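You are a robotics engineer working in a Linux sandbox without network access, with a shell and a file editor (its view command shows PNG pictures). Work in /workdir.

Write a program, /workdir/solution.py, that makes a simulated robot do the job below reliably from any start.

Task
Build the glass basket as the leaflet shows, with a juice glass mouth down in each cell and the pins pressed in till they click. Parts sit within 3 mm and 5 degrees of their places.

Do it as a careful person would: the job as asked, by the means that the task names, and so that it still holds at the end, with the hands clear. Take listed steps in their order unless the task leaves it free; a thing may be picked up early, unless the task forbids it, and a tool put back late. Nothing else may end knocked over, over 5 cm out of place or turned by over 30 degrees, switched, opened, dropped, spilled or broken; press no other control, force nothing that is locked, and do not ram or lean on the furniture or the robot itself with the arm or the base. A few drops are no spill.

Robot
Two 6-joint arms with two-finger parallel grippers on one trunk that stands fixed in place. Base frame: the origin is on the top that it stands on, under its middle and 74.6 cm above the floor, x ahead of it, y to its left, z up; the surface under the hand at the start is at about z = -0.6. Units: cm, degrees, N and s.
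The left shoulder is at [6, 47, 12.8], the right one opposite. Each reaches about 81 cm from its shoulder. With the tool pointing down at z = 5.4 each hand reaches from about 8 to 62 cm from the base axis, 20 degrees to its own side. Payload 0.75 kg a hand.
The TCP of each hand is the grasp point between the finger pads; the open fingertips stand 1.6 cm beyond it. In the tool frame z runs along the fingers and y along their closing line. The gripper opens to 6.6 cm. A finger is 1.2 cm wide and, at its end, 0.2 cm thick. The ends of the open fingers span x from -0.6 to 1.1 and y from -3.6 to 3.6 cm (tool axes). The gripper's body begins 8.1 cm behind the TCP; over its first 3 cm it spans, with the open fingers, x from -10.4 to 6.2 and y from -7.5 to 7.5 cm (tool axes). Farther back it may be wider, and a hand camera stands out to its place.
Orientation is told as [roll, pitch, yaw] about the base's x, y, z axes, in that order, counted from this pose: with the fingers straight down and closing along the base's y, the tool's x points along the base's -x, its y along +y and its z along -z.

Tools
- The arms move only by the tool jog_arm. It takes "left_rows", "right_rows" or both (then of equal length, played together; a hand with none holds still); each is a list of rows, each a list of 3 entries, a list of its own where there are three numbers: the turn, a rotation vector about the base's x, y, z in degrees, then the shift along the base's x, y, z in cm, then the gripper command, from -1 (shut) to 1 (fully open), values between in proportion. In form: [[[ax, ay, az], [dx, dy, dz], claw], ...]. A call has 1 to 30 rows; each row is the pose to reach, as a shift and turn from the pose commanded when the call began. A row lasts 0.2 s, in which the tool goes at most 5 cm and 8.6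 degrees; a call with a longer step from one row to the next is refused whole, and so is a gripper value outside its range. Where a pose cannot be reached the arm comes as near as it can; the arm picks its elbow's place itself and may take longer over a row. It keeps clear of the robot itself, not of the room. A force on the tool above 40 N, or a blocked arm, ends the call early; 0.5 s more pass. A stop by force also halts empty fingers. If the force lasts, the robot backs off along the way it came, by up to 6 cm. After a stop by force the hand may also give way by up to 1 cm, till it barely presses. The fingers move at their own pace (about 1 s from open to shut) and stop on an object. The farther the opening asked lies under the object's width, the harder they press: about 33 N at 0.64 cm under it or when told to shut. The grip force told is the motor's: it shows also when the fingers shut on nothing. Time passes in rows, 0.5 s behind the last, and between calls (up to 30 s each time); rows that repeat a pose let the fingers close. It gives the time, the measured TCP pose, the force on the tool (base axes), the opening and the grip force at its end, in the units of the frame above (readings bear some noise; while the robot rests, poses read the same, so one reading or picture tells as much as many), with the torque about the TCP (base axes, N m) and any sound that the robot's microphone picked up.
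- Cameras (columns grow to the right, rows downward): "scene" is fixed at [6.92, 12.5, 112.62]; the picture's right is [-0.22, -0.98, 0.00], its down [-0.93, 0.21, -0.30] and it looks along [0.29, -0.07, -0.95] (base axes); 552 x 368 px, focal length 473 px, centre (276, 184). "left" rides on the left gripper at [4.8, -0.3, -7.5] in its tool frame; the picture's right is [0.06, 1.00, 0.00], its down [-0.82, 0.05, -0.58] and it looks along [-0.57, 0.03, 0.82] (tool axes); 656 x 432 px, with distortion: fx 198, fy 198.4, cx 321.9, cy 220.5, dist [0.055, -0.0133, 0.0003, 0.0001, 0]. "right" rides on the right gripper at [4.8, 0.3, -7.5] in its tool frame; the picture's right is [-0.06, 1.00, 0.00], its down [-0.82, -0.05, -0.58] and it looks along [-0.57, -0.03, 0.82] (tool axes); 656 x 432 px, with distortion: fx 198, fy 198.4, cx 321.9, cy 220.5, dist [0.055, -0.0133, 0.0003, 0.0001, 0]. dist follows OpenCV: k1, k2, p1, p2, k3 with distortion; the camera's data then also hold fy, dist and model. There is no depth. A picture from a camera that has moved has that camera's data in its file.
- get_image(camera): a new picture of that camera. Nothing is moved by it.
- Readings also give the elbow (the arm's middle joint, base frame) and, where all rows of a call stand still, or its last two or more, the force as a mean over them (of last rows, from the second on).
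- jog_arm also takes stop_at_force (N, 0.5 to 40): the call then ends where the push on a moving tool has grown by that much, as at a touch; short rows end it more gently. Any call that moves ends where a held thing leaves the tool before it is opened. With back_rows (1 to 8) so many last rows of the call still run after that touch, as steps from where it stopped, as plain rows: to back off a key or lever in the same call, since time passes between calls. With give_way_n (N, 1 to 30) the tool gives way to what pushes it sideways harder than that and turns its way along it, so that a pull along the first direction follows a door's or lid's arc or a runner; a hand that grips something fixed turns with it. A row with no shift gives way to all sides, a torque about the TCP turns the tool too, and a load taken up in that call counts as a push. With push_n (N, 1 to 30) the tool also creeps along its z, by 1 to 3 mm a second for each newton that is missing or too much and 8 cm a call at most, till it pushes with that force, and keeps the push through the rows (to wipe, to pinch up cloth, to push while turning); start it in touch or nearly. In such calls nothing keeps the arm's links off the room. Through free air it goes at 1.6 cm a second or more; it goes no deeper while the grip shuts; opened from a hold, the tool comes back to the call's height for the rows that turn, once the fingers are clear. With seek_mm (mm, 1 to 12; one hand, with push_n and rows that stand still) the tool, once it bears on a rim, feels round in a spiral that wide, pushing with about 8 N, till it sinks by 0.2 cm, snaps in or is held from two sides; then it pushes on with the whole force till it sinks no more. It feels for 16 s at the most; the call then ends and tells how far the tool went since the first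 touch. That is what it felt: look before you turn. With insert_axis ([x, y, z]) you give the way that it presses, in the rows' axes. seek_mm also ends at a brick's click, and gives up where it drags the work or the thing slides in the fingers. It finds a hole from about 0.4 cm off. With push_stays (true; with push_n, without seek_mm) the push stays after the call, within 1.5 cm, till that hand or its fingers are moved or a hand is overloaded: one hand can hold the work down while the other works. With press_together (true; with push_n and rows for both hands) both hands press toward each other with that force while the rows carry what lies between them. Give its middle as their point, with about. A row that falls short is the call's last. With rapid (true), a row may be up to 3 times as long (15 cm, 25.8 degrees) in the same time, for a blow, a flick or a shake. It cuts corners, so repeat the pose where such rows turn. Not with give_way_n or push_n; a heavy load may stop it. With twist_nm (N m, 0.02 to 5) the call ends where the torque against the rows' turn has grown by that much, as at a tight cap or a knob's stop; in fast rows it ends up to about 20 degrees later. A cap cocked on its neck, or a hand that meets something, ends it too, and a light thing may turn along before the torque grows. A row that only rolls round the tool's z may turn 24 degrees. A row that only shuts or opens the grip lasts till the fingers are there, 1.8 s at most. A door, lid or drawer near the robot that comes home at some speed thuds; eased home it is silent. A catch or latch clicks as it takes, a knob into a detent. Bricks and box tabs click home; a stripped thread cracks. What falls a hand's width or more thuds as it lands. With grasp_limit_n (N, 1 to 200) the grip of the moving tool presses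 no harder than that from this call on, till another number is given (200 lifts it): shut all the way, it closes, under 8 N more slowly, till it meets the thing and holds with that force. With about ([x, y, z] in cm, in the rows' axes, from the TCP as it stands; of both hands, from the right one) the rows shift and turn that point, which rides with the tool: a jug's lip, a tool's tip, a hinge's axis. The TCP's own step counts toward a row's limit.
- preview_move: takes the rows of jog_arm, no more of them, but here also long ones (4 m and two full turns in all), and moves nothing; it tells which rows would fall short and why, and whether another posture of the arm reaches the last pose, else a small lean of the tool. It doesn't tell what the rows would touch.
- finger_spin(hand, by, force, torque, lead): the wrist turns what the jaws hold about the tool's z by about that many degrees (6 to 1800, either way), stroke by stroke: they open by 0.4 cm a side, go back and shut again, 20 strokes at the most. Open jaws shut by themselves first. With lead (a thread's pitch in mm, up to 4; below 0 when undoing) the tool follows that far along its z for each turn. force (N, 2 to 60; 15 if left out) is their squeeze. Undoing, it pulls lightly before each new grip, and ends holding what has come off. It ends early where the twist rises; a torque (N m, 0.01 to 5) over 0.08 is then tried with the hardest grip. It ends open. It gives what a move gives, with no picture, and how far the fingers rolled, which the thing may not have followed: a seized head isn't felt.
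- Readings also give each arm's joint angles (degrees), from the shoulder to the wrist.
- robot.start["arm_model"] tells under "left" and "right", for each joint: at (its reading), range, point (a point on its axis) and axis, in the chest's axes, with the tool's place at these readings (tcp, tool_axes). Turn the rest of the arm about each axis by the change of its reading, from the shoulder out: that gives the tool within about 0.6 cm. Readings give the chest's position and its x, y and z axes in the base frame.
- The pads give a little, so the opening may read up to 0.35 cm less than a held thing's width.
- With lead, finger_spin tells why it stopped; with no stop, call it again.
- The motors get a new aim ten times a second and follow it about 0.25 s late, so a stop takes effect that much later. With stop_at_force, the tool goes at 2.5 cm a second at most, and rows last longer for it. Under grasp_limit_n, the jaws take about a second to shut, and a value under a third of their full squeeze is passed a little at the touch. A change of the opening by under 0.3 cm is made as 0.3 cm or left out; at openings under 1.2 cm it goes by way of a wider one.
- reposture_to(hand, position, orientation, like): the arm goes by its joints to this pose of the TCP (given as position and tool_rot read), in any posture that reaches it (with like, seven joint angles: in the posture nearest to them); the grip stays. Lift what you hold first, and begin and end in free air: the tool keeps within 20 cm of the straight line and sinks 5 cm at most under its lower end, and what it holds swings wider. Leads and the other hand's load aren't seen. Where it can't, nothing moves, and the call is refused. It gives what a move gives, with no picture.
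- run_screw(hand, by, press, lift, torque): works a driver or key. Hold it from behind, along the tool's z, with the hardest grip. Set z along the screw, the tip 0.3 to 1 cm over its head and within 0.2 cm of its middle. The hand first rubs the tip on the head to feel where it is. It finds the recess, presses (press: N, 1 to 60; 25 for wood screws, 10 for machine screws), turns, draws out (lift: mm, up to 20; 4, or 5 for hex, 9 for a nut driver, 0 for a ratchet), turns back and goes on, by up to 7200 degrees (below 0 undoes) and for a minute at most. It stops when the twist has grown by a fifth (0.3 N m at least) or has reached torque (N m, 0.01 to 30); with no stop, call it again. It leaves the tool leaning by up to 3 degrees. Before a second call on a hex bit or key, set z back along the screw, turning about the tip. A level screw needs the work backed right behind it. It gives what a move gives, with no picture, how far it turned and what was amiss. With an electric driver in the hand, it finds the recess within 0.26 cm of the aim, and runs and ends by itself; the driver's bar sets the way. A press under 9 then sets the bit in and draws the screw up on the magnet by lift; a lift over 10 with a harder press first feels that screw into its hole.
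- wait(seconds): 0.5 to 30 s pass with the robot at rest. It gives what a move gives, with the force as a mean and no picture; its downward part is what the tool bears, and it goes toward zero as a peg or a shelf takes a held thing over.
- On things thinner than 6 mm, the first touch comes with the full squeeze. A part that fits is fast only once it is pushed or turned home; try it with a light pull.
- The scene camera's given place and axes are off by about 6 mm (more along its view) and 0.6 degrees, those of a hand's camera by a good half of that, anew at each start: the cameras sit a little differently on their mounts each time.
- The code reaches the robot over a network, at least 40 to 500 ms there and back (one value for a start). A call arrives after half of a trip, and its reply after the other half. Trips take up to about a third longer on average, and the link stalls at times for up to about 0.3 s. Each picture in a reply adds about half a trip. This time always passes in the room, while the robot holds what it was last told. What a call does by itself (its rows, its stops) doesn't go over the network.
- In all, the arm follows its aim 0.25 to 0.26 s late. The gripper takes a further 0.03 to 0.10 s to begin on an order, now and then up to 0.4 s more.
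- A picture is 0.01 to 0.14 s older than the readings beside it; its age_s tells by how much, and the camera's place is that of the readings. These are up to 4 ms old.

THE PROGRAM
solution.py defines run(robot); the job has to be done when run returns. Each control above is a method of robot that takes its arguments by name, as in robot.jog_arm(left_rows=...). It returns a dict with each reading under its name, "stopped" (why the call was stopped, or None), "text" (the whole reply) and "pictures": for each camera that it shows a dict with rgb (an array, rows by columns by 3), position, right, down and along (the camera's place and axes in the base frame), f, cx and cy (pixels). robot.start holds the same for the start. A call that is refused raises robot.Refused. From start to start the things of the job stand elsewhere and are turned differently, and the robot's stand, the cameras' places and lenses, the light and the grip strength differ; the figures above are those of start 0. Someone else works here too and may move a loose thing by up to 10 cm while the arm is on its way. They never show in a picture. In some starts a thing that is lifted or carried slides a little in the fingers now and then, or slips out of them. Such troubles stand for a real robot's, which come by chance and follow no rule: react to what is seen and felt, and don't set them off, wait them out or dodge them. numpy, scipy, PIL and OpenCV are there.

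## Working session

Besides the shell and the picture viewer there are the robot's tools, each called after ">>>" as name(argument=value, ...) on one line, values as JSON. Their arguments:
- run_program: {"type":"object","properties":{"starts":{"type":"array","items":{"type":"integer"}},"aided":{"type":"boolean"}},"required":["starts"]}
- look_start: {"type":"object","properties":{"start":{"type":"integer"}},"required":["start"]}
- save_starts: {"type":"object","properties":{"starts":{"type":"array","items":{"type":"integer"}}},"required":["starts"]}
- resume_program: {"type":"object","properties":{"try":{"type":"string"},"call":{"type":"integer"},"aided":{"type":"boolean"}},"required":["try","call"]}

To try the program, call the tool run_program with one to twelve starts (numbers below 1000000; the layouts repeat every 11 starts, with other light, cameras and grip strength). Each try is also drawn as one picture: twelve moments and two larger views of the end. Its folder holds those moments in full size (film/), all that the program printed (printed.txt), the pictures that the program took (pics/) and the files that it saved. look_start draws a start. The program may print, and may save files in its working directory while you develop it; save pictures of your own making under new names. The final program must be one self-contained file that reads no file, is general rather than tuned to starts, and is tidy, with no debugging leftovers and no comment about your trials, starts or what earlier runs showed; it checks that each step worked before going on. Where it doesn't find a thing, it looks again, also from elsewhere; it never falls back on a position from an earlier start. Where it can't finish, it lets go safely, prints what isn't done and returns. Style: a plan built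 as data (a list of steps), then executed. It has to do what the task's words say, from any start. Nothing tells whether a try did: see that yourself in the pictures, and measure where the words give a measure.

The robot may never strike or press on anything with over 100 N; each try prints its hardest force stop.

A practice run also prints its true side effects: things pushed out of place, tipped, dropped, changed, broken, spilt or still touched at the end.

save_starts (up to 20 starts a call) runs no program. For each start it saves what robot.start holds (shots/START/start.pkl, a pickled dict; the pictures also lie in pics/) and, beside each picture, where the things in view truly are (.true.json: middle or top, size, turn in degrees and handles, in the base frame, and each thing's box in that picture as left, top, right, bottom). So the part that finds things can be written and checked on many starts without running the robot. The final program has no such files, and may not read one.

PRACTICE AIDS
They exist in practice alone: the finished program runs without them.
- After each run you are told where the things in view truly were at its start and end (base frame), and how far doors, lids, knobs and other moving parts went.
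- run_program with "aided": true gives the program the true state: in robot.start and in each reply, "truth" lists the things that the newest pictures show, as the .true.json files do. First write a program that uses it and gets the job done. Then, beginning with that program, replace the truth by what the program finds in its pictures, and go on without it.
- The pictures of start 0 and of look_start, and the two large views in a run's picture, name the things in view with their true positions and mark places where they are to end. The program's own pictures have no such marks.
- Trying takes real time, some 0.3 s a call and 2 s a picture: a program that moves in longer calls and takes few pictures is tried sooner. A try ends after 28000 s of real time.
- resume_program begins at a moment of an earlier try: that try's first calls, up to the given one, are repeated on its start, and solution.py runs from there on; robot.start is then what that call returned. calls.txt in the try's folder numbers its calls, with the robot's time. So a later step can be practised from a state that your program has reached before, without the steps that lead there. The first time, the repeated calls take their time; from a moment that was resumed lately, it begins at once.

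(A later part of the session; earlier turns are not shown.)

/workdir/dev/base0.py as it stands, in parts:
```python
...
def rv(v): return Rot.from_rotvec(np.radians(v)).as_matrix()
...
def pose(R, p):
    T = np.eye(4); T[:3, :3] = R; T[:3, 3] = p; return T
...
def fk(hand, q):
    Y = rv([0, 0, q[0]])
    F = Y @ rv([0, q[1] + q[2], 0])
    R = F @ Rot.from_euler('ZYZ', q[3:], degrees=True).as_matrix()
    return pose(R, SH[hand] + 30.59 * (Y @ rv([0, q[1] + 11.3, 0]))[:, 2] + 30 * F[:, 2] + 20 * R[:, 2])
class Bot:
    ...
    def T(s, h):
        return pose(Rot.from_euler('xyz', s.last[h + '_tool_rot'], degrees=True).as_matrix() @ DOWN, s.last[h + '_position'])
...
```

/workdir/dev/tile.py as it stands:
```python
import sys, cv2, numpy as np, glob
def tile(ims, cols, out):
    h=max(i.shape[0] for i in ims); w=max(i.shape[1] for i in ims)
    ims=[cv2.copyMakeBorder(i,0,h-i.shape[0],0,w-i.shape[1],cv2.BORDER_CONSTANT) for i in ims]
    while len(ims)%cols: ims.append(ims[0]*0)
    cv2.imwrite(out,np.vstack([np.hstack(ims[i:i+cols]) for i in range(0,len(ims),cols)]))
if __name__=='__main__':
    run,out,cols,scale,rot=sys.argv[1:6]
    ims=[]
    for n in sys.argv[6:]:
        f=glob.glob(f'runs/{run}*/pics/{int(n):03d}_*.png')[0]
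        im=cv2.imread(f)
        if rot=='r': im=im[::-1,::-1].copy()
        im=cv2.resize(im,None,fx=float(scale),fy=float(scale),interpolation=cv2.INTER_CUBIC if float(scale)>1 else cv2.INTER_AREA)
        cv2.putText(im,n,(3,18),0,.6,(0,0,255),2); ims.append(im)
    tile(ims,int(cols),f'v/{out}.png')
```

>>> run_program(starts=[0])

```text
start 0: the program ran to its end; ended at 160 s after 122 calls; force stops 0; side effects: none; picture: runs/005_start0/film.png
truly, at the start (base frame, cm): 
truly, at the end (base frame, cm): 
2  1.02  0.75] F [5.1, -7.6, 1.5] 0.0  
l [33.6  2.6 18. ] err [-0.05  0.27 -0.72] dq [-0.1  0.4 -0.5  0.1  0.2 -0.2] qerr [ 0.6   0.63  0.1  -1.38  0.84  0.94] F [3.6, -3.9, 0.6] 0.0  
l [33.6  2.4 18. ] err [-0.05  0.47 -0.72] dq [-0.1  0.4 -0.5  0.1  0.2 -0.1] qerr [ 0.73  0.28  0.64 -1.44  0.66  1.09] F [-0.7, 0.4, -2.3] 0.0  
l [33.6  2.2 18. ] err [ 0.03  0.39 -0.27] dq [-0.1  0.4 -0.5  0.1  0.2 -0.1] qerr [ 0.77  0.02  0.29 -1.48  0.66  1.13] F [-2.2, 3.0, -3.1] 0.0  
l [33.6  2.  18. ] err [-0.05  0.36  0.09] dq [-0.1  0.4 -0.5  0.1  0.2 -0.1] qerr [ 0.72 -0.41  0.37 -1.59  0.51  1.12] F [-3.1, 5.9, -2.8] 0.0  
l [33.6  1.8 18. ] err [-0.02  0.44  0.24] dq [-0.1  0.4 -0.6  0.   0.2 -0.1] qerr [ 0.78 -0.54  0.29 -1.57  0.71  1.07] F [-3.4, 5.5, -1.6] 0.0  
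l [33.6  1.6 18. ] err [0.01 0.37 0.27] dq [-0.1  0.4 -0.6  0.   0.2 -0.1] qerr [ 0.77 -0.46  0.13 -1.57  0.69  1.05] F [-3.3, 6.5, -2.7] 0.0  
l [33.6  1.6 18.2] err [-0.02  0.39  0.1 ] dq [ 0.  -0.  -0.3  0.   0.4 -0. ] qerr [ 0.75 -0.44  0.4  -1.56  0.49  1.02] F [-2.5, 5.9, -2.3] 0.0  
l [33.6  1.6 18.4] err [0.   0.36 0.13] dq [ 0.  -0.  -0.3  0.   0.4 -0. ] qerr [ 0.75 -0.36  0.23 -1.55  0.59  1.01] F [-3.4, 6.7, -1.8] 0.0  
l [33.6  1.6 18.6] err [-0.01  0.37  0.06] dq [ 0.  -0.  -0.4  0.   0.4 -0. ] qerr [ 0.74 -0.32  0.27 -1.54  0.6   0.99] F [-2.9, 6.5, -2.6] 0.0  
l [33.6  1.6 18.8] err [-0.04  0.39 -0.04] dq [ 0.  -0.  -0.4  0.   0.4 -0. ] qerr [ 0.72 -0.31  0.43 -1.53  0.54  0.96] F [-2.6, 4.8, -2.2] 0.0  
l [33.6  1.6 18.6] err [-0.04  0.39  0.16] dq [-0.   0.   0.4 -0.  -0.4  0. ] qerr [ 0.72 -0.33  0.07 -1.53  0.91  0.96] F [-1.9, 2.1, -0.8] 0.0  
l [33.6  1.6 18.4] err [0.   0.32 0.37] dq [ 0.   0.   0.4 -0.  -0.4  0. ] qerr [ 0.72 -0.31 -0.31 -1.54  1.08  0.96] F [0.2, 0.4, 1.4] 0.0  
l [33.6  1.6 18.2] err [0.08 0.24 0.61] dq [ 0.   0.   0.3 -0.  -0.4  0. ] qerr [ 0.76 -0.31 -0.7  -1.56  1.17  1.01] F [1.1, -0.2, 2.1] 0.0  
l [33.6  1.6 18. ] err [0.03 0.28 0.55] dq [ 0.   0.   0.3 -0.  -0.4  0. ] qerr [ 0.73 -0.37 -0.51 -1.55  1.14  0.99] F [1.4, -1.0, 3.2] 0.0  
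l [33.6  1.6 17.8] err [0.03 0.27 0.65] dq [ 0.   0.   0.3 -0.  -0.4  0. ] qerr [ 0.73 -0.44 -0.58 -1.56  1.18  0.99] F [0.0, -1.2, 2.7] 0.0  
l [33.6  1.6 17.6] err [0.04 0.26 0.69] dq [ 0.   0.   0.3 -0.  -0.4  0. ] qerr [ 0.73 -0.49 -0.55 -1.57  1.1   1.01] F [1.0, 0.3, 2.8] 0.0  
l [33.6  1.6 17.6] err [0.05 0.26 0.66] dq [ 0. -0.  0. -0.  0.  0.] qerr [ 0.74 -0.48 -0.52 -1.57  1.05  1.03] F [0.5, -0.4, 2.8] 0.0
```

```bash
cd /workdir; cut -c1-200 runs/005_start0/printed.txt | sed 's/  */ /g' | cut -d'e' -f2- | head -42;  ls runs/005_start0/pics | grep -v json | tr '\n' ' '
```

```text
rr [ 0.05 -0.24 0.14] dq [ 17.5 -50.4 82.6 13.1 -47.8 14.5] qerr [ 0.13 0.45 -0.93 -0.81 0.62 0.48] F [3.6, -3.3, 1.4] 6.61 
rr [-0.23 0.12 0.74] dq [ 15.8 14.4 1.7 19.3 -39.2 -3.7] qerr [ 0.45 -1.12 0.05 -2.73 0.14 2.94] F [-0.3, -0.5, 2.4] 6.61 
rr [-0.02 0.15 0.9 ] dq [-5.6 6.2 3.2 -1.6 1.3 -5.6] qerr [ 0.51 -1.46 0.69 -1.22 -0.96 1.74] F [0.4, 0.5, 1.0] 6.61 
rr [-0.08 0.36 -0.31] dq [ 5.1 -16.3 -8.6 -30.9 52.6 27.3] qerr [ 0.66 0.04 0.55 -0.37 0.02 0.89] F [0.3, -1.2, -2.8] 6.61 
rr [-0.16 0.17 0.59] dq [-9.5 6.8 -7.5 1.8 15.6 30.6] qerr [ 0.71 -0.61 -0.34 -1.11 0.79 0.3 ] F [-4.6, 3.2, -2.8] 6.61 
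rr [0.03 0.3 0.85] dq [ -8.9 -26.8 53.9 6.8 -49.1 -53.9] qerr [ 1.06 -1.57 -0.54 -0.97 1.64 2.16] F [1.7, -2.0, -0.8] 6.61 
rr [-0.27 0.31 0.44] dq [ 2.3 27.6 -33.9 -16.2 5.9 90.9] qerr [ 0.72 -0.5 -0.19 -1.35 1.73 1.13] F [-5.0, 2.5, -1.1] 6.61 
rr [-0.34 0.19 0. ] dq [ 11.3 -1. 10. 22.6 -18.3 -82.6] qerr [ 0.46 -0.48 0.47 -1.59 0.24 1.94] F [4.9, -2.1, -1.7] 6.61 
rr [-0.17 0.02 0.18] dq [-30.2 32. -80. -15.1 56.7 40. ] qerr [ 0.27 -0.23 0.08 -1.14 0.18 0.14] F [-6.8, 9.1, -4.4] 6.61 
rr [-0.04 -0.08 -0.79] dq [ 1.4 -10.2 19.6 -0.1 -6.4 -58.6] qerr [-0.06 0.6 0.46 -0.06 -0.4 0.11] F [5.6, -9.0, 1.1] 6.61 
rr [ 0.18 0.05 -0.52] dq [ -2.8 -9.2 14.9 0.2 -5.7 177.2] qerr [ 0.27 3.1 -4.04 -0.13 4.73 -0.02] F [5.7, -9.5, 2.1] 6.61 
rr [-0.1 0.05 0.18] dq [ 3.4 -1.2 5.6 -0.3 -4.5 -266.6] qerr [-0.68 0.58 -1.29 1.49 1.84 -0.54] F [1.1, -1.2, 0.5] 6.61 
rr [-0.06 0.39 0.11] dq [ -1. 28.4 -38.4 -7.7 2.2 179.2] qerr [ 0.6 0.38 -0.98 -1.36 1.94 0.37] F [-4.6, 7.3, -1.0] 6.61 
rr [-0.43 0.1 -0.45] dq [-6.8 -1.2 4.2 1.5 -3.8 -6.5] qerr [ 0.18 0.9 -0.93 -1.55 1.57 0.85] F [1.5, -6.4, 0.9] 6.61 
rr [-0.14 0.31 -0.65] dq [ 14. 2.9 -6.8 6.5 17.4 -76.6] qerr [ 0.18 -0.96 3.07 -0.26 -1.64 0.17] F [-3.3, 4.0, -3.0] 6.61 
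rr [-0.1 0.3 -0.82] dq [ 8. -12.6 23.1 -0. -10.6 8. ] qerr [ 0.26 0.4 0.86 -0.24 -0.27 -0.01] F [7.7, -8.0, -0.3] 6.61 
rr [-0.29 0.24 -0.58] dq [-27.7 -11.4 21.4 0. -10.1 -27.7] qerr [-0.35 0.2 0.82 0.28 -0.27 -0.22] F [2.9, -8.8, -0.6] 6.61 
rr [-0.14 0.54 -0.41] dq [-18.3 -0.9 13.2 33.3 -9. -33.2] qerr [-0.33 -0.13 1.27 0.52 -0.11 -0.04] F [-0.7, -7.6, -1.2] 6.61 
rr [-0.18 0.52 0.25] dq [ 16.8 2.2 -15.3 -33.3 9.8 121.7] qerr [ 0.46 -0.96 1.11 -1.18 0.23 0.56] F [-1.8, 5.4, -1.7] 6.61 
rr [-0.3 0.46 0.05] dq [ 25.3 0.7 -11.1 0.8 -14.6 -19.9] qerr [ 0.61 -0.63 0.7 -1.68 0.8 1.35] F [-4.4, 5.3, -1.3] 6.61 
rr [-0.17 0.33 0.06] dq [ 3.9 13.4 -17.5 -1.8 4.2 -40.7] qerr [ 0.31 -1.29 2.3 -0.69 -1.24 0.77] F [-8.5, 7.3, -2.2] 6.61 
rr [-0.33 0.31 -0.03] dq [ 0.7 1.9 -2. -0.7 -4.9 90.9] qerr [ 0.49 0.32 -1.07 -1.73 2.56 1. ] F [-8.1, 6.5, -1.5] 6.61 
rr [ 0. 0.26 -1.22] dq [ 12.9 -5.5 17.5 -29.8 -1.8 14.5] qerr [ 0.55 2.13 -1.81 -0.44 2.51 0.22] F [9.8, -5.3, -1.1] 6.61 
rr [-0.25 0.28 -0.03] dq [ -8.7 10.7 -23.1 35.1 7.3 -71.6] qerr [ 0.52 -1.23 2.29 -1.62 -0.97 1.19] F [-10.6, 6.4, -2.1] 6.61 
rr [ 0.26 -0.11 0.25] dq [ 1. -53.4 56.6 -2.4 11.6 1.6] qerr [ 0.78 0.54 -1.11 -1.3 0.63 1.15] F [4.8, -2.8, 1.0] 6.61 
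rr [-0.15 -0.37 -0.02] dq [ 14.7 7. -11.6 7.1 17. 16.2] qerr [-0.07 -0.72 0.98 -0.66 -0.37 -0.2 ] F [-6.7, -3.1, -3.2] 6.61 
rr [ 0.25 0.21 -0.31] dq [ 15. -3.5 8.6 -14.2 -5.2 -57.1] qerr [-0.45 1.13 -0.89 0.79 0.41 -0.23] F [5.4, 5.4, 2.2] 6.61 
rr [0.09 0.06 0.06] dq [ 2.2 -21.2 23.7 -1.9 -20. -86.2] qerr [-0.78 1.53 -1.8 1.2 2.2 -0.57] F [4.3, 3.9, 1.8] 6.61 
rr [ 0.11 -0.11 0.39] dq [ 9.4 -12.5 26.2 0.4 -15.2 171.5] qerr [ 0.01 -0.19 -0.6 -0.44 0.92 -0.13] F [2.8, 2.7, 1.2] 6.61 
rr [-0.62 -0.58 -0.22] dq [-12.7 36.8 -32.8 -17.2 -18.9 -1.8] qerr [ 0.01 -1.04 1.77 -0.2 -0.06 0.46] F [-4.2, -3.4, 0.0] 6.61 
rr [-0.53 -0.45 -0.33] dq [-11.7 27.5 -43.2 20.9 27.5 -24.7] qerr [ 0.17 -1.42 3.19 -0.93 -1.48 0.87] F [-8.3, -4.2, -1.1] 6.61 
rr [-0.15 -0.32 -0.34] dq [ 1.8 2.2 -7.4 4.8 2. -89. ] qerr [-0.55 -0.1 0.74 1.05 0.12 -0.54] F [-5.1, -3.4, -0.5] 6.61 
rr [-0.22 0.04 0.23] dq [ 8.2 1.7 1.2 0.7 -20.9 38. ] qerr [-0.05 -0.4 0.27 0.77 0.2 -0.88] F [-0.3, 1.1, 2.9] 6.61 
rr [-0.05 -0.16 -1.85] dq [ 2.8 -7.9 14. -1.8 -6.1 63.5] qerr [ 0.16 1.4 0.64 -0.96 -0.48 0.66] F [8.8, 7.6, -0.2] 6.61 
rr [ 0.2 -0.1 -1.65] dq [ 16.4 -3.4 -10.7 1.4 41.1 -44.2] qerr [-0.27 1.09 1.27 0.07 -0.96 -0.17] F [1.2, 1.3, -2.8] 6.61 
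rr [ 0.07 -0.04 -0.34] dq [ 5.6 -17.4 42.8 -0.1 -22.5 5.6] qerr [-0.13 0.58 -0.16 0.04 0.18 -0.35] F [3.0, 6.2, -1.8] 6.61 
rr [ 0.25 0.22 -0.22] dq [-16.9 -20. 2.6 2.3 7.7 -17.2] qerr [-0.2 0.81 -0.49 0.27 -0.05 -0.17] F [3.3, 5.3, 1.9] 6.61 
rr [-0.56 -0.07 -0.06] dq [-46.8 16.9 -9.4 2.9 -6.4 -17.8] qerr [-0.24 -0.56 0.84 0.33 0.49 0.13] F [-5.8, -0.1, -1.9] 6.61 
rr [-0.56 -0.04 -0.06] dq [-0. 0. 0. -0. 0. 0.] qerr [-0.27 -0.58 0.87 0.5 0.45 -0.06] F [-6.5, -0.3, -1.5] 6.61 
rr [ 0.18 -0.03 0.2 ] dq [ 0. 0. -0. -0. 0. 0.] qerr [ 0.82 0.4 -0.86 -1.32 0.63 1.19] F [4.1, -2.8, 0.8] 6.61 
rr [-0.48 -0.01 -0.04] dq [-0. 0. 0. -0. 0. -0.] qerr [-0.27 -0.54 0.81 0.59 0.3 -0.58] F [-5.5, -0.2, -1.1] 3.29 
rr [0.15 0. 0.19] dq [ 0. 0. -0. -0. 0. 0.] qerr [ 0.84 0.45 -0.92 -1.34 0.84 1.21] F [4.1, -3.1, 0.2] 3.29 
000_left.png 000_right.png 000_scene.png 003_left.png 006_left.png 008_left.png 010_left.png 013_left.png 015_left.png 018_left.png 020_left.png 023_left.png 026_left.png 030_left.png 033_left.png 035_left.png 037_left.png 040_left.png 042_left.png 045_left.png 047_left.png 050_left.png 052_left.png 055_left.png 057_left.png 059_left.png 063_right.png 065_right.png 068_right.png 071_right.png 073_right.png 075_right.png 078_right.png 080_right.png 082_right.png 085_right.png 087_right.png 091_scene.png 093_right.png 095_left.png 097_right.png 100_left.png 102_right.png 104_left.png 107_right.png 109_left.png 
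```

```bash
cd /workdir; python3 dev/tile.py 005 a 3 1 r 3 6 10 13 15 18 20 23 26;python3 dev/tile.py 005 b 3 1 r 35 37 40 42 45 47 50 55 59
```

```text
(no output)
```

View /workdir/v/a.png

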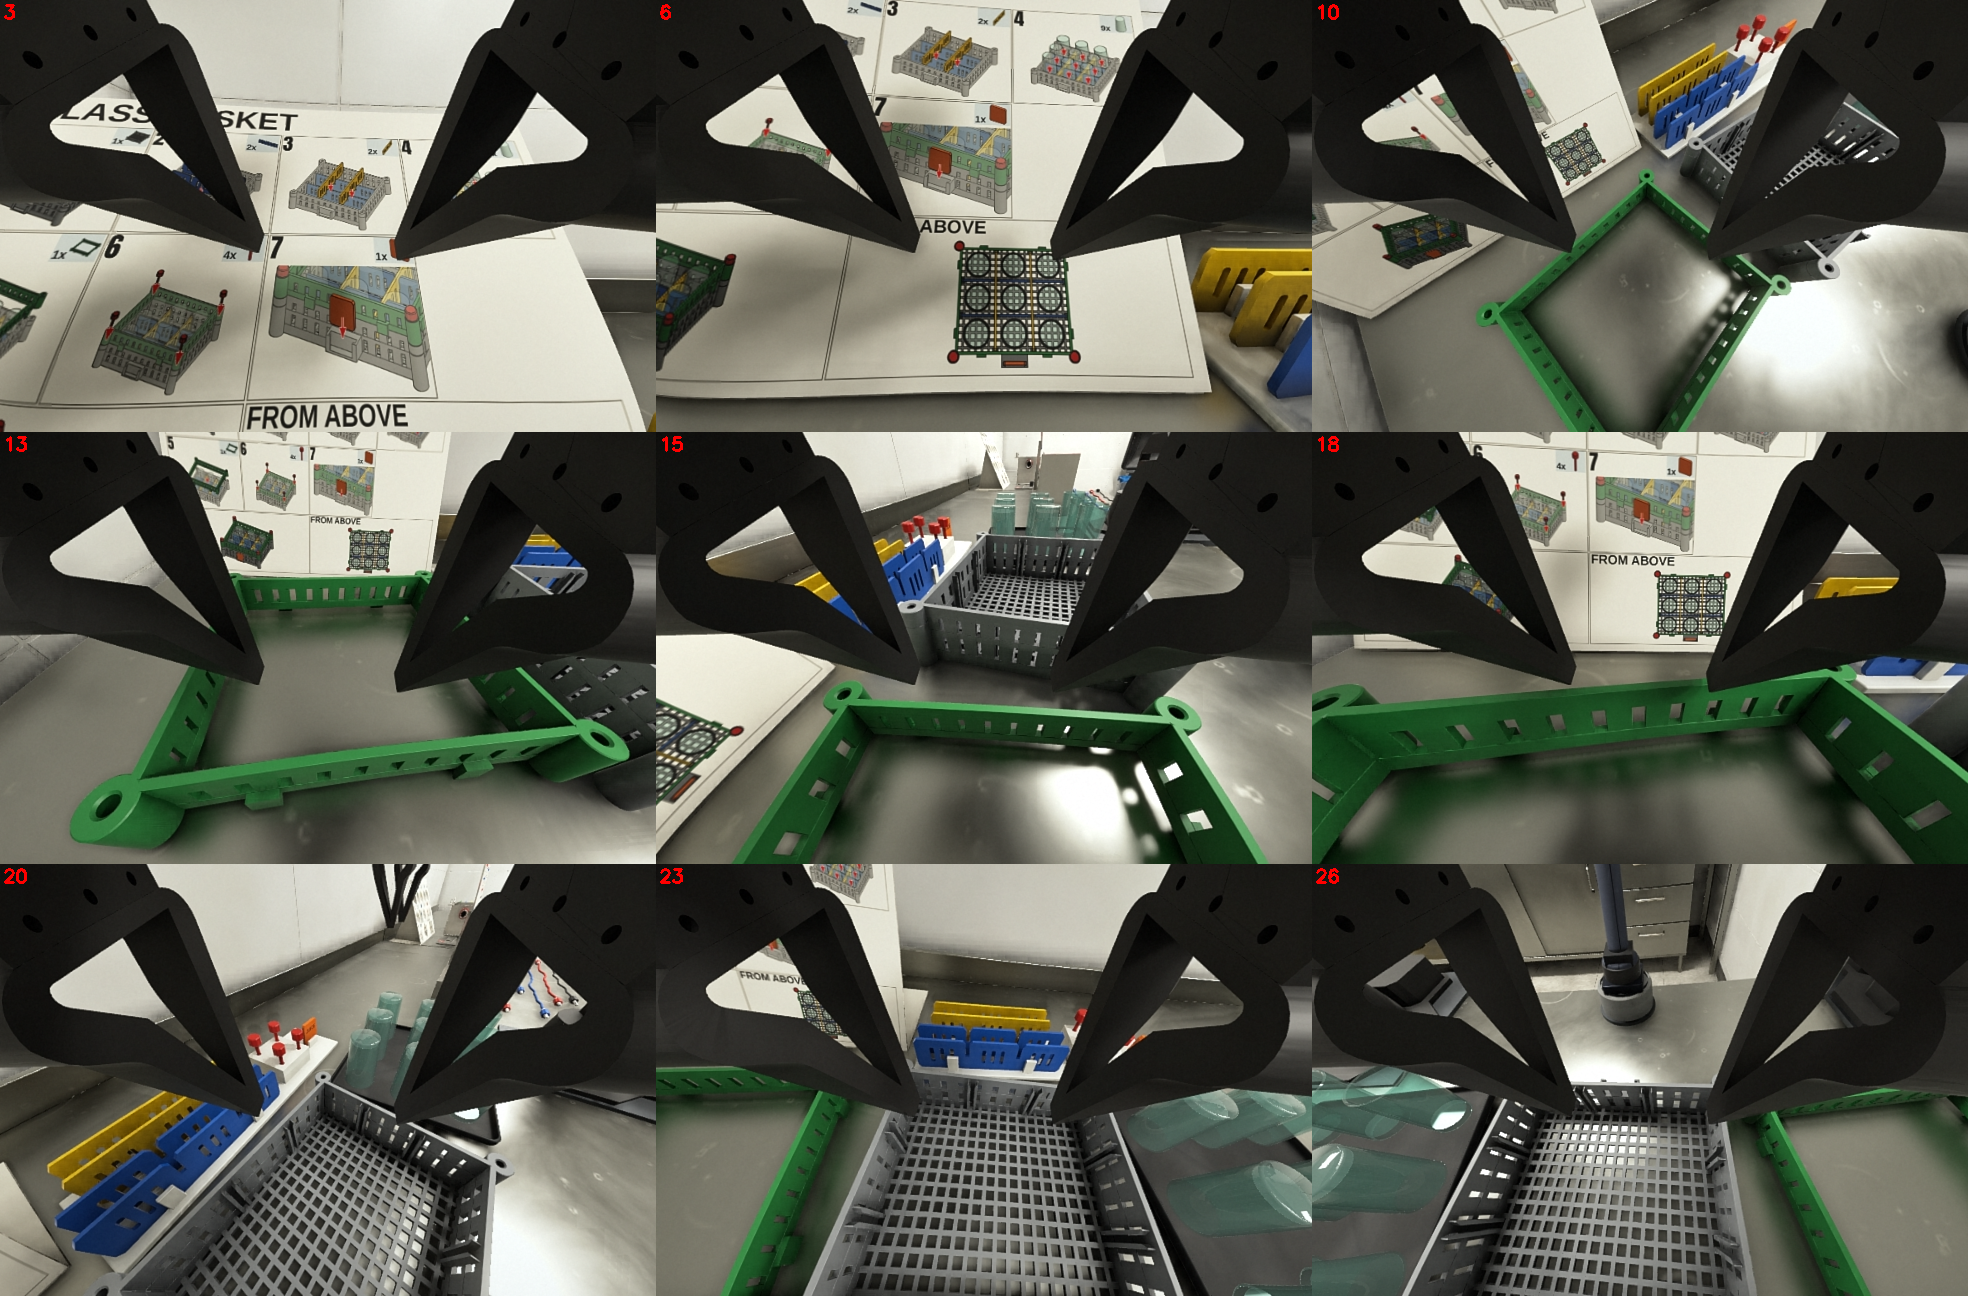

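View /workdir/v/b.png

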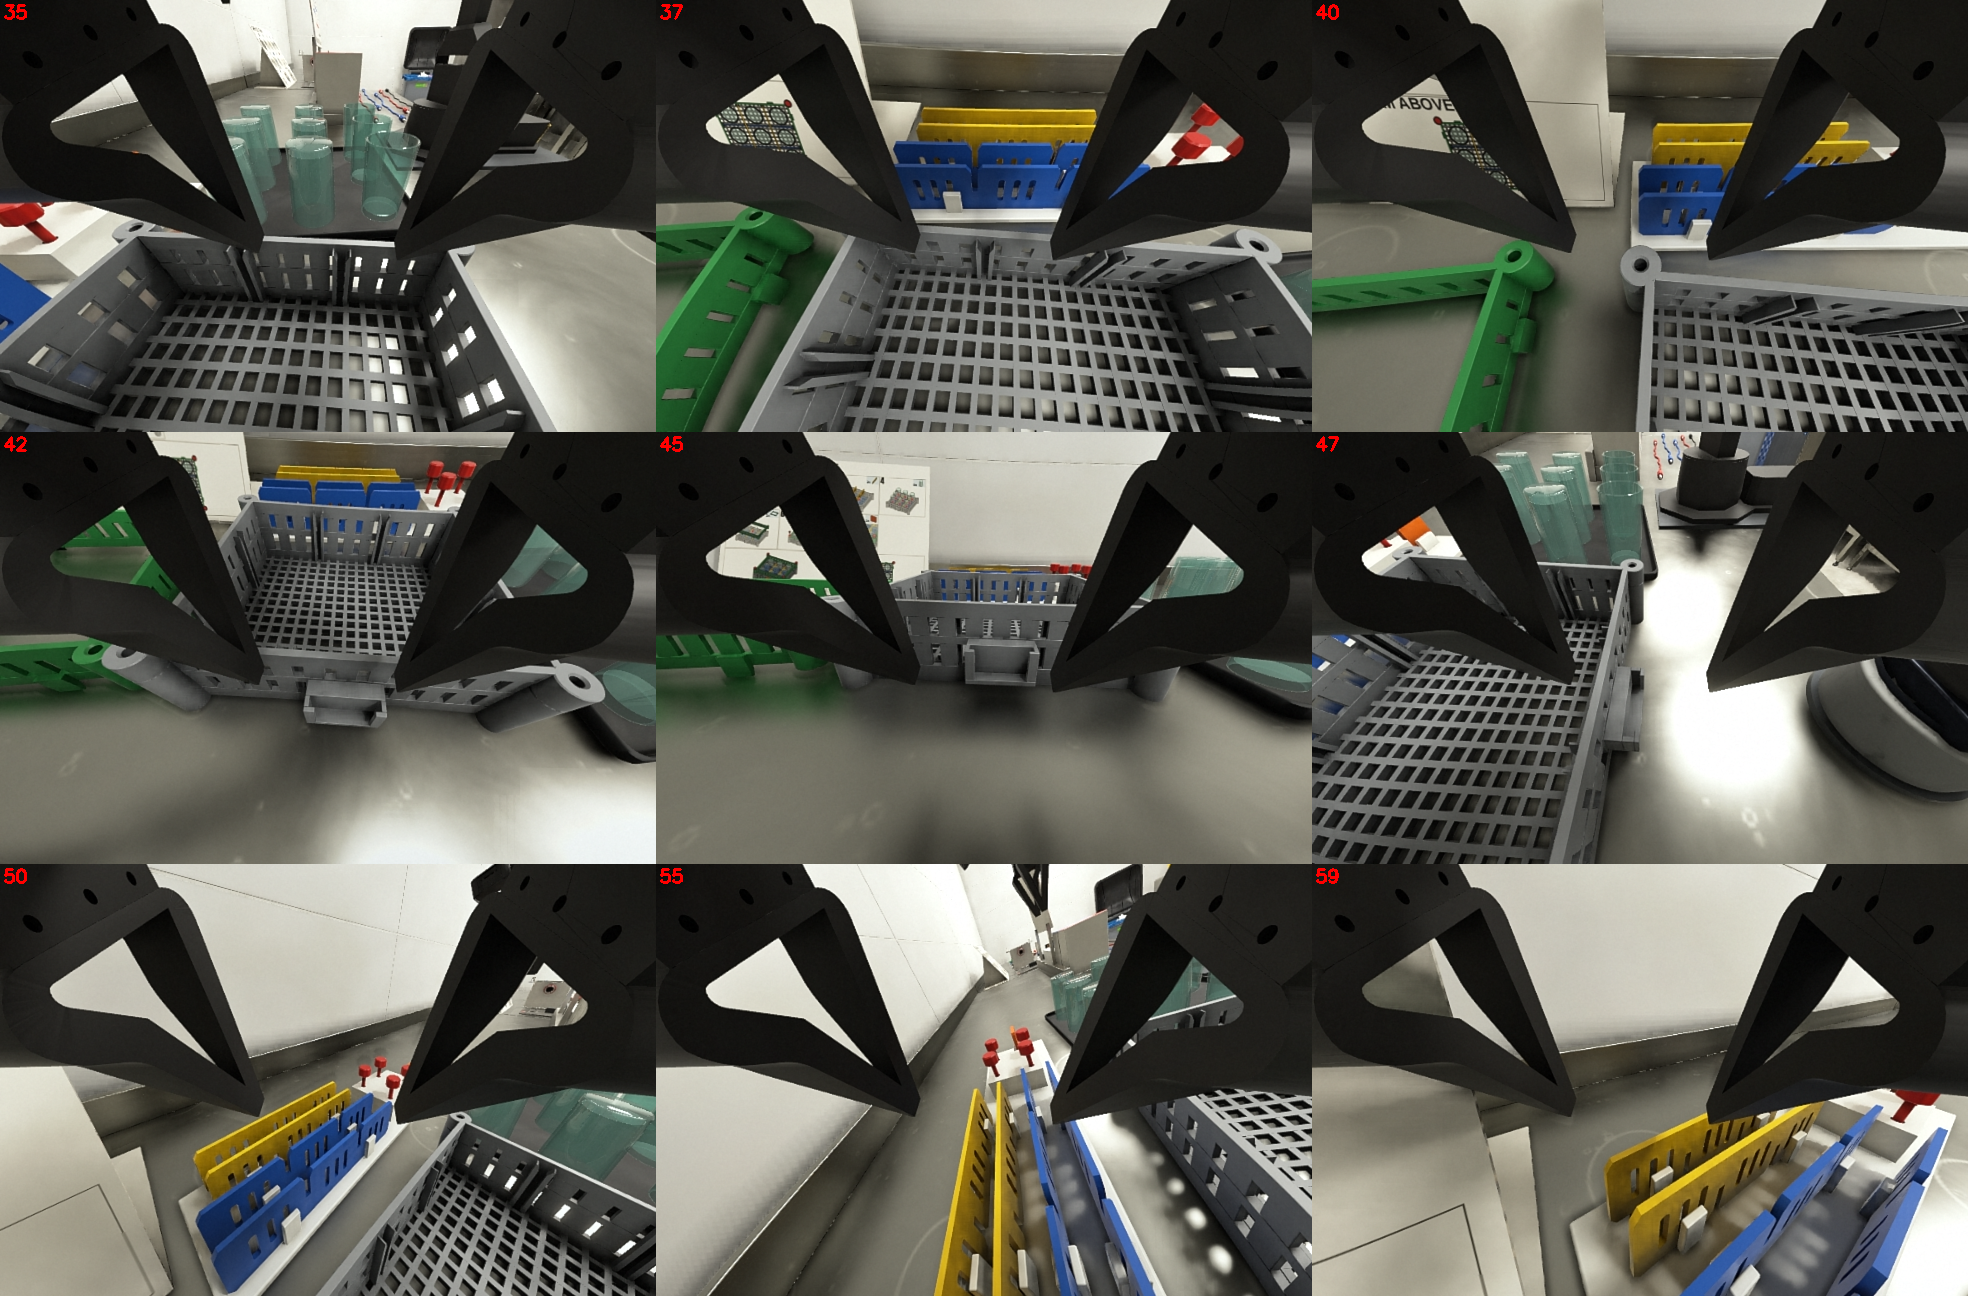

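```bash
cd /workdir
cat > dev/m1.py <<'E'
import sys,pickle,glob; sys.path.insert(0,'dev')
from base0 import *
from scipy.optimize import least_squares
def load(run):
    d=glob.glob(f'runs/{run}*')[0]
    S=pickle.load(open(d+'/shots.pkl','rb'))
    fs=sorted(f for f in glob.glob(d+'/pics/*.png') if '/000_' not in f)
    return {int(f.split('/')[-1][:3]):s for f,s in zip(fs,S)}
def camT(p): return pose(Rot.from_matrix(np.array([p['right'],p['down'],p['along']]).T).as_matrix(),p['position'])
def proj(p,T,X):
    Y=(np.atleast_2d(X)-T[:3,3])@T[:3,:3]; x=Y[:,:2]/Y[:,2:]; r=(x*x).sum(1,keepdims=True); k=p['dist']
    return x*(1+k[0]*r+k[1]*r*r)*[p['f'],p['fy']]+[p['cx'],p['cy']]
if __name__=='__main__':
    S=load('005'); S.update({k+200:v for k,v in load('004').items()})
    obs={10:dict(fBR=(1647,176),fFR=(1781,285),fBL=(1488,314),bBL=(1696,143),bFL=(1828,268),pFL=(1744,31),pBL=(1758,19)),
    13:dict(fFL=(107,803),fFR=(601,740),fBL=(237,577),fBR=(424,574)),
    15:dict(fBR=(845,693),fFR=(1178,712),bBL=(912,606)),
    20:dict(bBR=(323,1077),bFR=(500,1164),pBL=(254,1037),pFL=(278,1044),pBR=(273,1023),pFR=(297,1031)),
    37:dict(fBR=(756,216),bBR=(1256,245)),40:dict(fBR=(1513,255),bBL=(1641,265)),
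    42:dict(bFL=(122,657),bFR=(579,682),bBL=(247,498),fFR=(95,651)),47:dict(bFR=(1632,565),bBR=(1407,551)),
    249:dict(bBR=(204,265),pBL=(247,168),pBR=(279,167),pFR=(275,195)),
    252:dict(bFR=(827,283),bBR=(963,177),bBL=(884,122),pBL=(1021,131),pBR=(1047,141),pFL=(1006,147),pFR=(1031,158)),
    254:dict(bBR=(1465,390),bBL=(1370,241),pBL=(1624,240),pBR=(1666,256),pFL=(1593,275),pFR=(1640,299)),
    256:dict(pBL=(302,686),pBR=(369,711),pFL=(247,750),pFR=(331,801)),
    259:dict(bBR=(836,703),pBL=(1008,678),pBR=(1030,713),pFL=(950,688),pFR=(950,728)),
    263:dict(bBR=(530,1198),bBL=(351,1037)),
    266:dict(bFL=(803,1183),bFR=(1167,1180),bBR=(1074,998),bBL=(903,1024),fFR=(783,1179))}
    names=sorted({n for o in obs.values() for n in o}); ks=list(obs)
    X0=dict(bFL=(24,13,6),bFR=(22,-10,6),bBR=(44,-12,6),bBL=(45,12,6),fFL=(24,42,4),fFR=(26,18,4),fBR=(47,20,4),fBL=(45,44,4),pFL=(54,-14,6),pFR=(54,-19,6),pBL=(59,-14,6),pBR=(59,-19,6))
    def un(x):
        X=dict(zip(names,x[:36].reshape(-1,3))); D=x[36:].reshape(-1,6); Ts={}
        for k,d in zip(ks,D):
            s=S[k]; c=np.array(s['read'][s['hand']+'_position']); R=rv(d[:3])
            Ts[k]=pose(R,c+d[3:]-R@c)@camT(s['pic'])
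        return X,D,Ts
    def f(x):
        X,D,Ts=un(x); r=[(D/[3,3,3,.4,.4,.4]).ravel(),[(X[a+'FL'][2]-X[a+c][2])/.02 for a in 'bfp' for c in ('FR','BL','BR')]]
        for k in ks:
            for n,(u,v) in obs[k].items(): r.append(proj(S[k]['pic'],Ts[k],X[n])[0]-[655.5-u%656,431.5-v%432])
        return np.concatenate(r)
    r=least_squares(f,np.r_[np.ravel([X0[n] for n in names]),np.zeros(6*len(ks))]); X,D,Ts=un(r.x)
    print(r.cost)
    for n in names: print(n,X[n].round(2))
    for a in 'bfp': print(a,[np.linalg.norm(X[a+i]-X[a+j]).round(2) for i,j in (('FL','FR'),('BL','BR'),('FL','BL'),('FR','BR'))])
    for k,d in zip(ks,D): print(k,d.round(2),S[k]['read'][S[k]['hand']+'_joint angles'])
    pickle.dump((X,Ts),open('dev/ba0.pkl','wb'))
E
python3 dev/m1.py
```

```text
385.94583364984726
bBL [43.83 10.96  6.28]
bBR [ 41.65 -13.47   6.29]
bFL [22.32 13.38  6.29]
bFR [ 20.04 -11.33   6.29]
fBL [44.21 43.19  4.38]
fBR [45.2  19.18  4.38]
fFL [22.17 41.78  4.38]
fFR [23.9  17.8   4.38]
pBL [ 56.18 -16.07   7.08]
pBR [ 56.39 -20.87   7.04]
pFL [ 51.52 -15.48   7.04]
pFR [ 51.29 -20.65   7.04]
b [np.float64(24.81), np.float64(24.52), np.float64(21.65), np.float64(21.71)]
f [np.float64(24.04), np.float64(24.03), np.float64(22.09), np.float64(21.34)]
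p [np.float64(5.17), np.float64(4.81), np.float64(4.69), np.float64(5.1)]
10 [-2.42  0.09 -7.47  0.84 -0.02  0.18] [32.6, 8.7, 0.0, 84.5, -0.6, 101.6, -7.2]
13 [-0.3  -2.56 -5.55 -0.01 -0.3   0.48] [41.1, -19.1, 0.0, 138.2, -7.5, 53.4, 44.8]
15 [-3.89 -1.33 -6.85 -0.11  0.4   0.38] [39.2, 9.6, 0.0, 104.7, 9.0, 59.4, -44.9]
20 [-4.44 -0.43 -6.6  -0.36  0.17  0.61] [58.5, 40.9, 0.0, 34.9, 1.3, 96.2, -1.3]
37 [-3.27  0.77 -5.64 -0.44 -0.17  0.59] [50.6, 49.7, 0.0, 37.2, 0.3, 93.7, 50.5]
40 [-0.32 -1.14 -3.16 -0.02 -0.75  0.01] [42.4, 38.5, 0.0, 58.0, 0.3, 84.4, 42.7]
42 [-0.04  0.78 -4.42 -1.15 -1.27  0.56] [70.7, 27.0, 0.0, 79.4, -0.2, 74.4, 70.5]
47 [-4.5  -0.17 -6.38 -1.39  0.37  0.41] [71.5, 27.1, 0.0, 77.6, 1.2, 75.8, -18.7]
249 [-1.49  2.54  0.14  0.38  0.18 -0.29] [31.2, 3.1, 0.0, 85.6, -0.3, 92.6, 30.9]
252 [ 0.33  2.38  1.09  0.19 -0.3  -0.38] [36.8, -9.9, 0.0, 101.1, 1.3, 88.4, -2.6]
254 [-0.64  2.36  0.79  0.64 -0.   -0.65] [29.7, 15.0, 0.0, 81.9, 0.3, 63.6, -1.1]
256 [-2.93  5.71 -1.88  0.9   0.04 -0.45] [30.1, 24.3, 0.0, 78.6, -0.3, 52.2, 0.6]
259 [ 1.51  1.47  0.96 -0.27  0.82 -0.56] [14.3, 26.4, 0.0, 78.7, 36.6, 64.0, -78.5]
263 [-0.88  1.51  0.65  0.31  0.35 -0.37] [60.3, 15.4, 0.0, 81.9, -1.0, 68.6, 0.0]
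266 [-1.67  0.5  -0.12  0.48  0.47 -0.51] [71.8, 14.2, 0.0, 88.4, -5.4, 64.1, 74.0]
```

```bash
cd /workdir; cat > dev/crop.py <<'E'
import sys,glob,cv2,numpy as np
sys.path.insert(0,'dev')
from tile import tile
def crop(run,n,x0,y0,w,h,s,g=0.75,grid=20):
    im=cv2.imread(glob.glob(f'runs/{run}*/pics/{int(n):03d}_*.png')[0])[::-1,::-1]
    c=cv2.resize(im[y0:y0+h,x0:x0+w],None,fx=s,fy=s,interpolation=cv2.INTER_CUBIC)
    c=(255*(c/255.)**g).astype(np.uint8)
    for x in range((x0//grid+1)*grid,x0+w,grid): cv2.putText(c,str(x),(int((x-x0)*s),12),0,.4,(0,0,255)); cv2.line(c,(int((x-x0)*s),0),(int((x-x0)*s),6),(0,0,255))
    for y in range((y0//grid+1)*grid,y0+h,grid): cv2.putText(c,str(y),(6,int((y-y0)*s)),0,.4,(0,0,255)); cv2.line(c,(0,int((y-y0)*s)),(6,int((y-y0)*s)),(0,0,255))
    return c
E
python3 -c "
import sys; sys.path.insert(0,'dev')
from crop import *
tile([crop('005',37,100,310,150,110,4),crop('005',37,300,210,180,110,3.33),crop('005',40,420,270,200,110,3),crop('005',42,280,220,130,90,4.6),crop('005',45,280,170,130,95,4.6),crop('005',47,250,215,150,110,4),crop('005',13,60,320,240,110,2.5),crop('005',37,60,200,120,110,4),crop('005',37,230,100,200,120,3)],3,'v/a.png')"
```

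```text
(no output)
```

View /workdir/v/a.png

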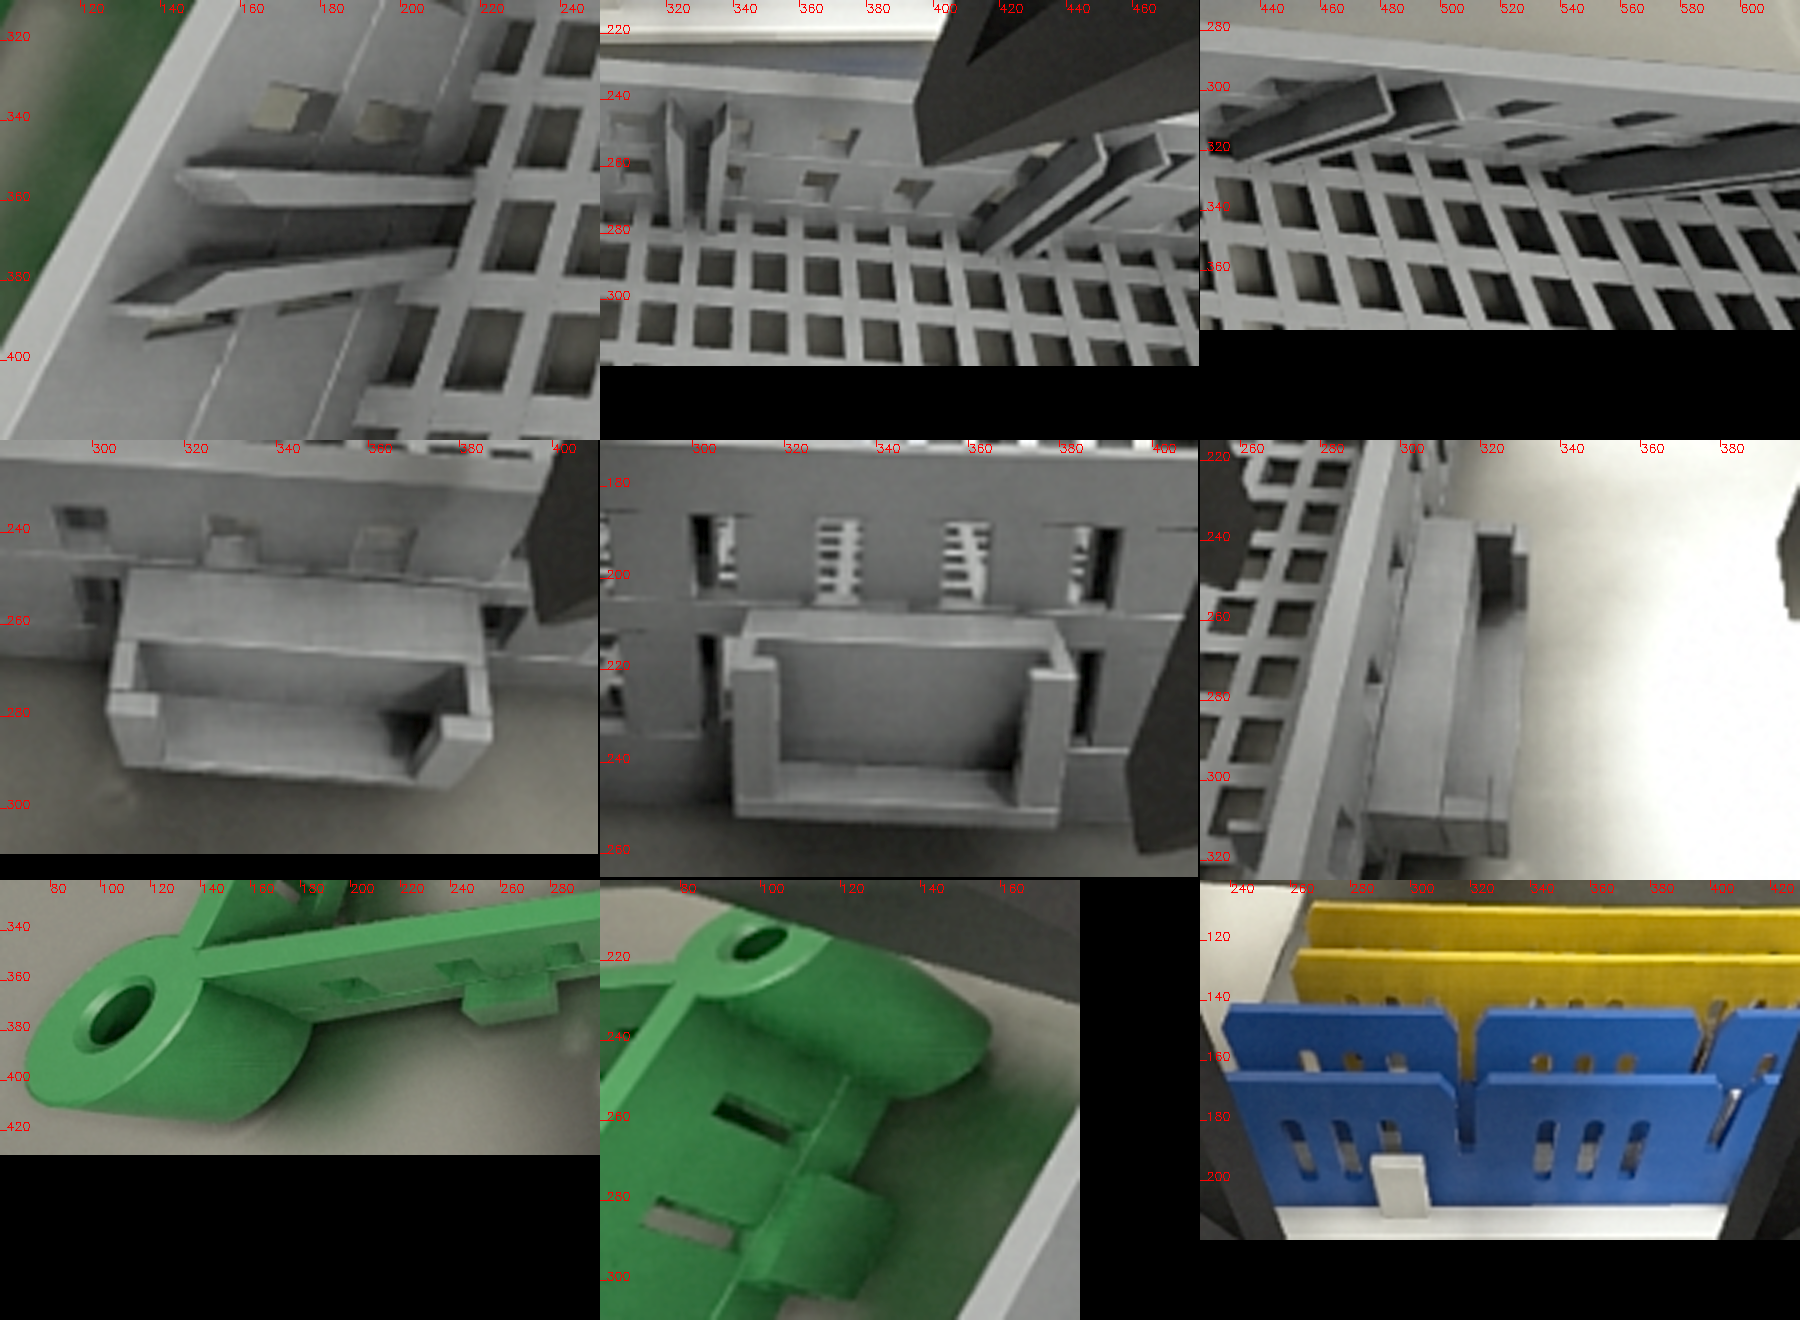

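```bash
cd /workdir; python3 -c "
import sys; sys.path.insert(0,'dev')
from crop import *
ims=[crop('005',n,0,0,656,432,.5,.6,100) for n in (93,97,107,91,95,100,109)]
ims=ims[:3]+ims[4:]
for h in ('right','left'):
  for i in range(1,7): ims.append((255*(cv2.resize(cv2.imread(f'shots/{i}/pics/000_{h}.png')[::-1,::-1],None,fx=.5,fy=.5,interpolation=cv2.INTER_AREA)/255.)**.8).astype(np.uint8))
tile(ims,6,'v/a.png')"
```

```text
(no output)
```

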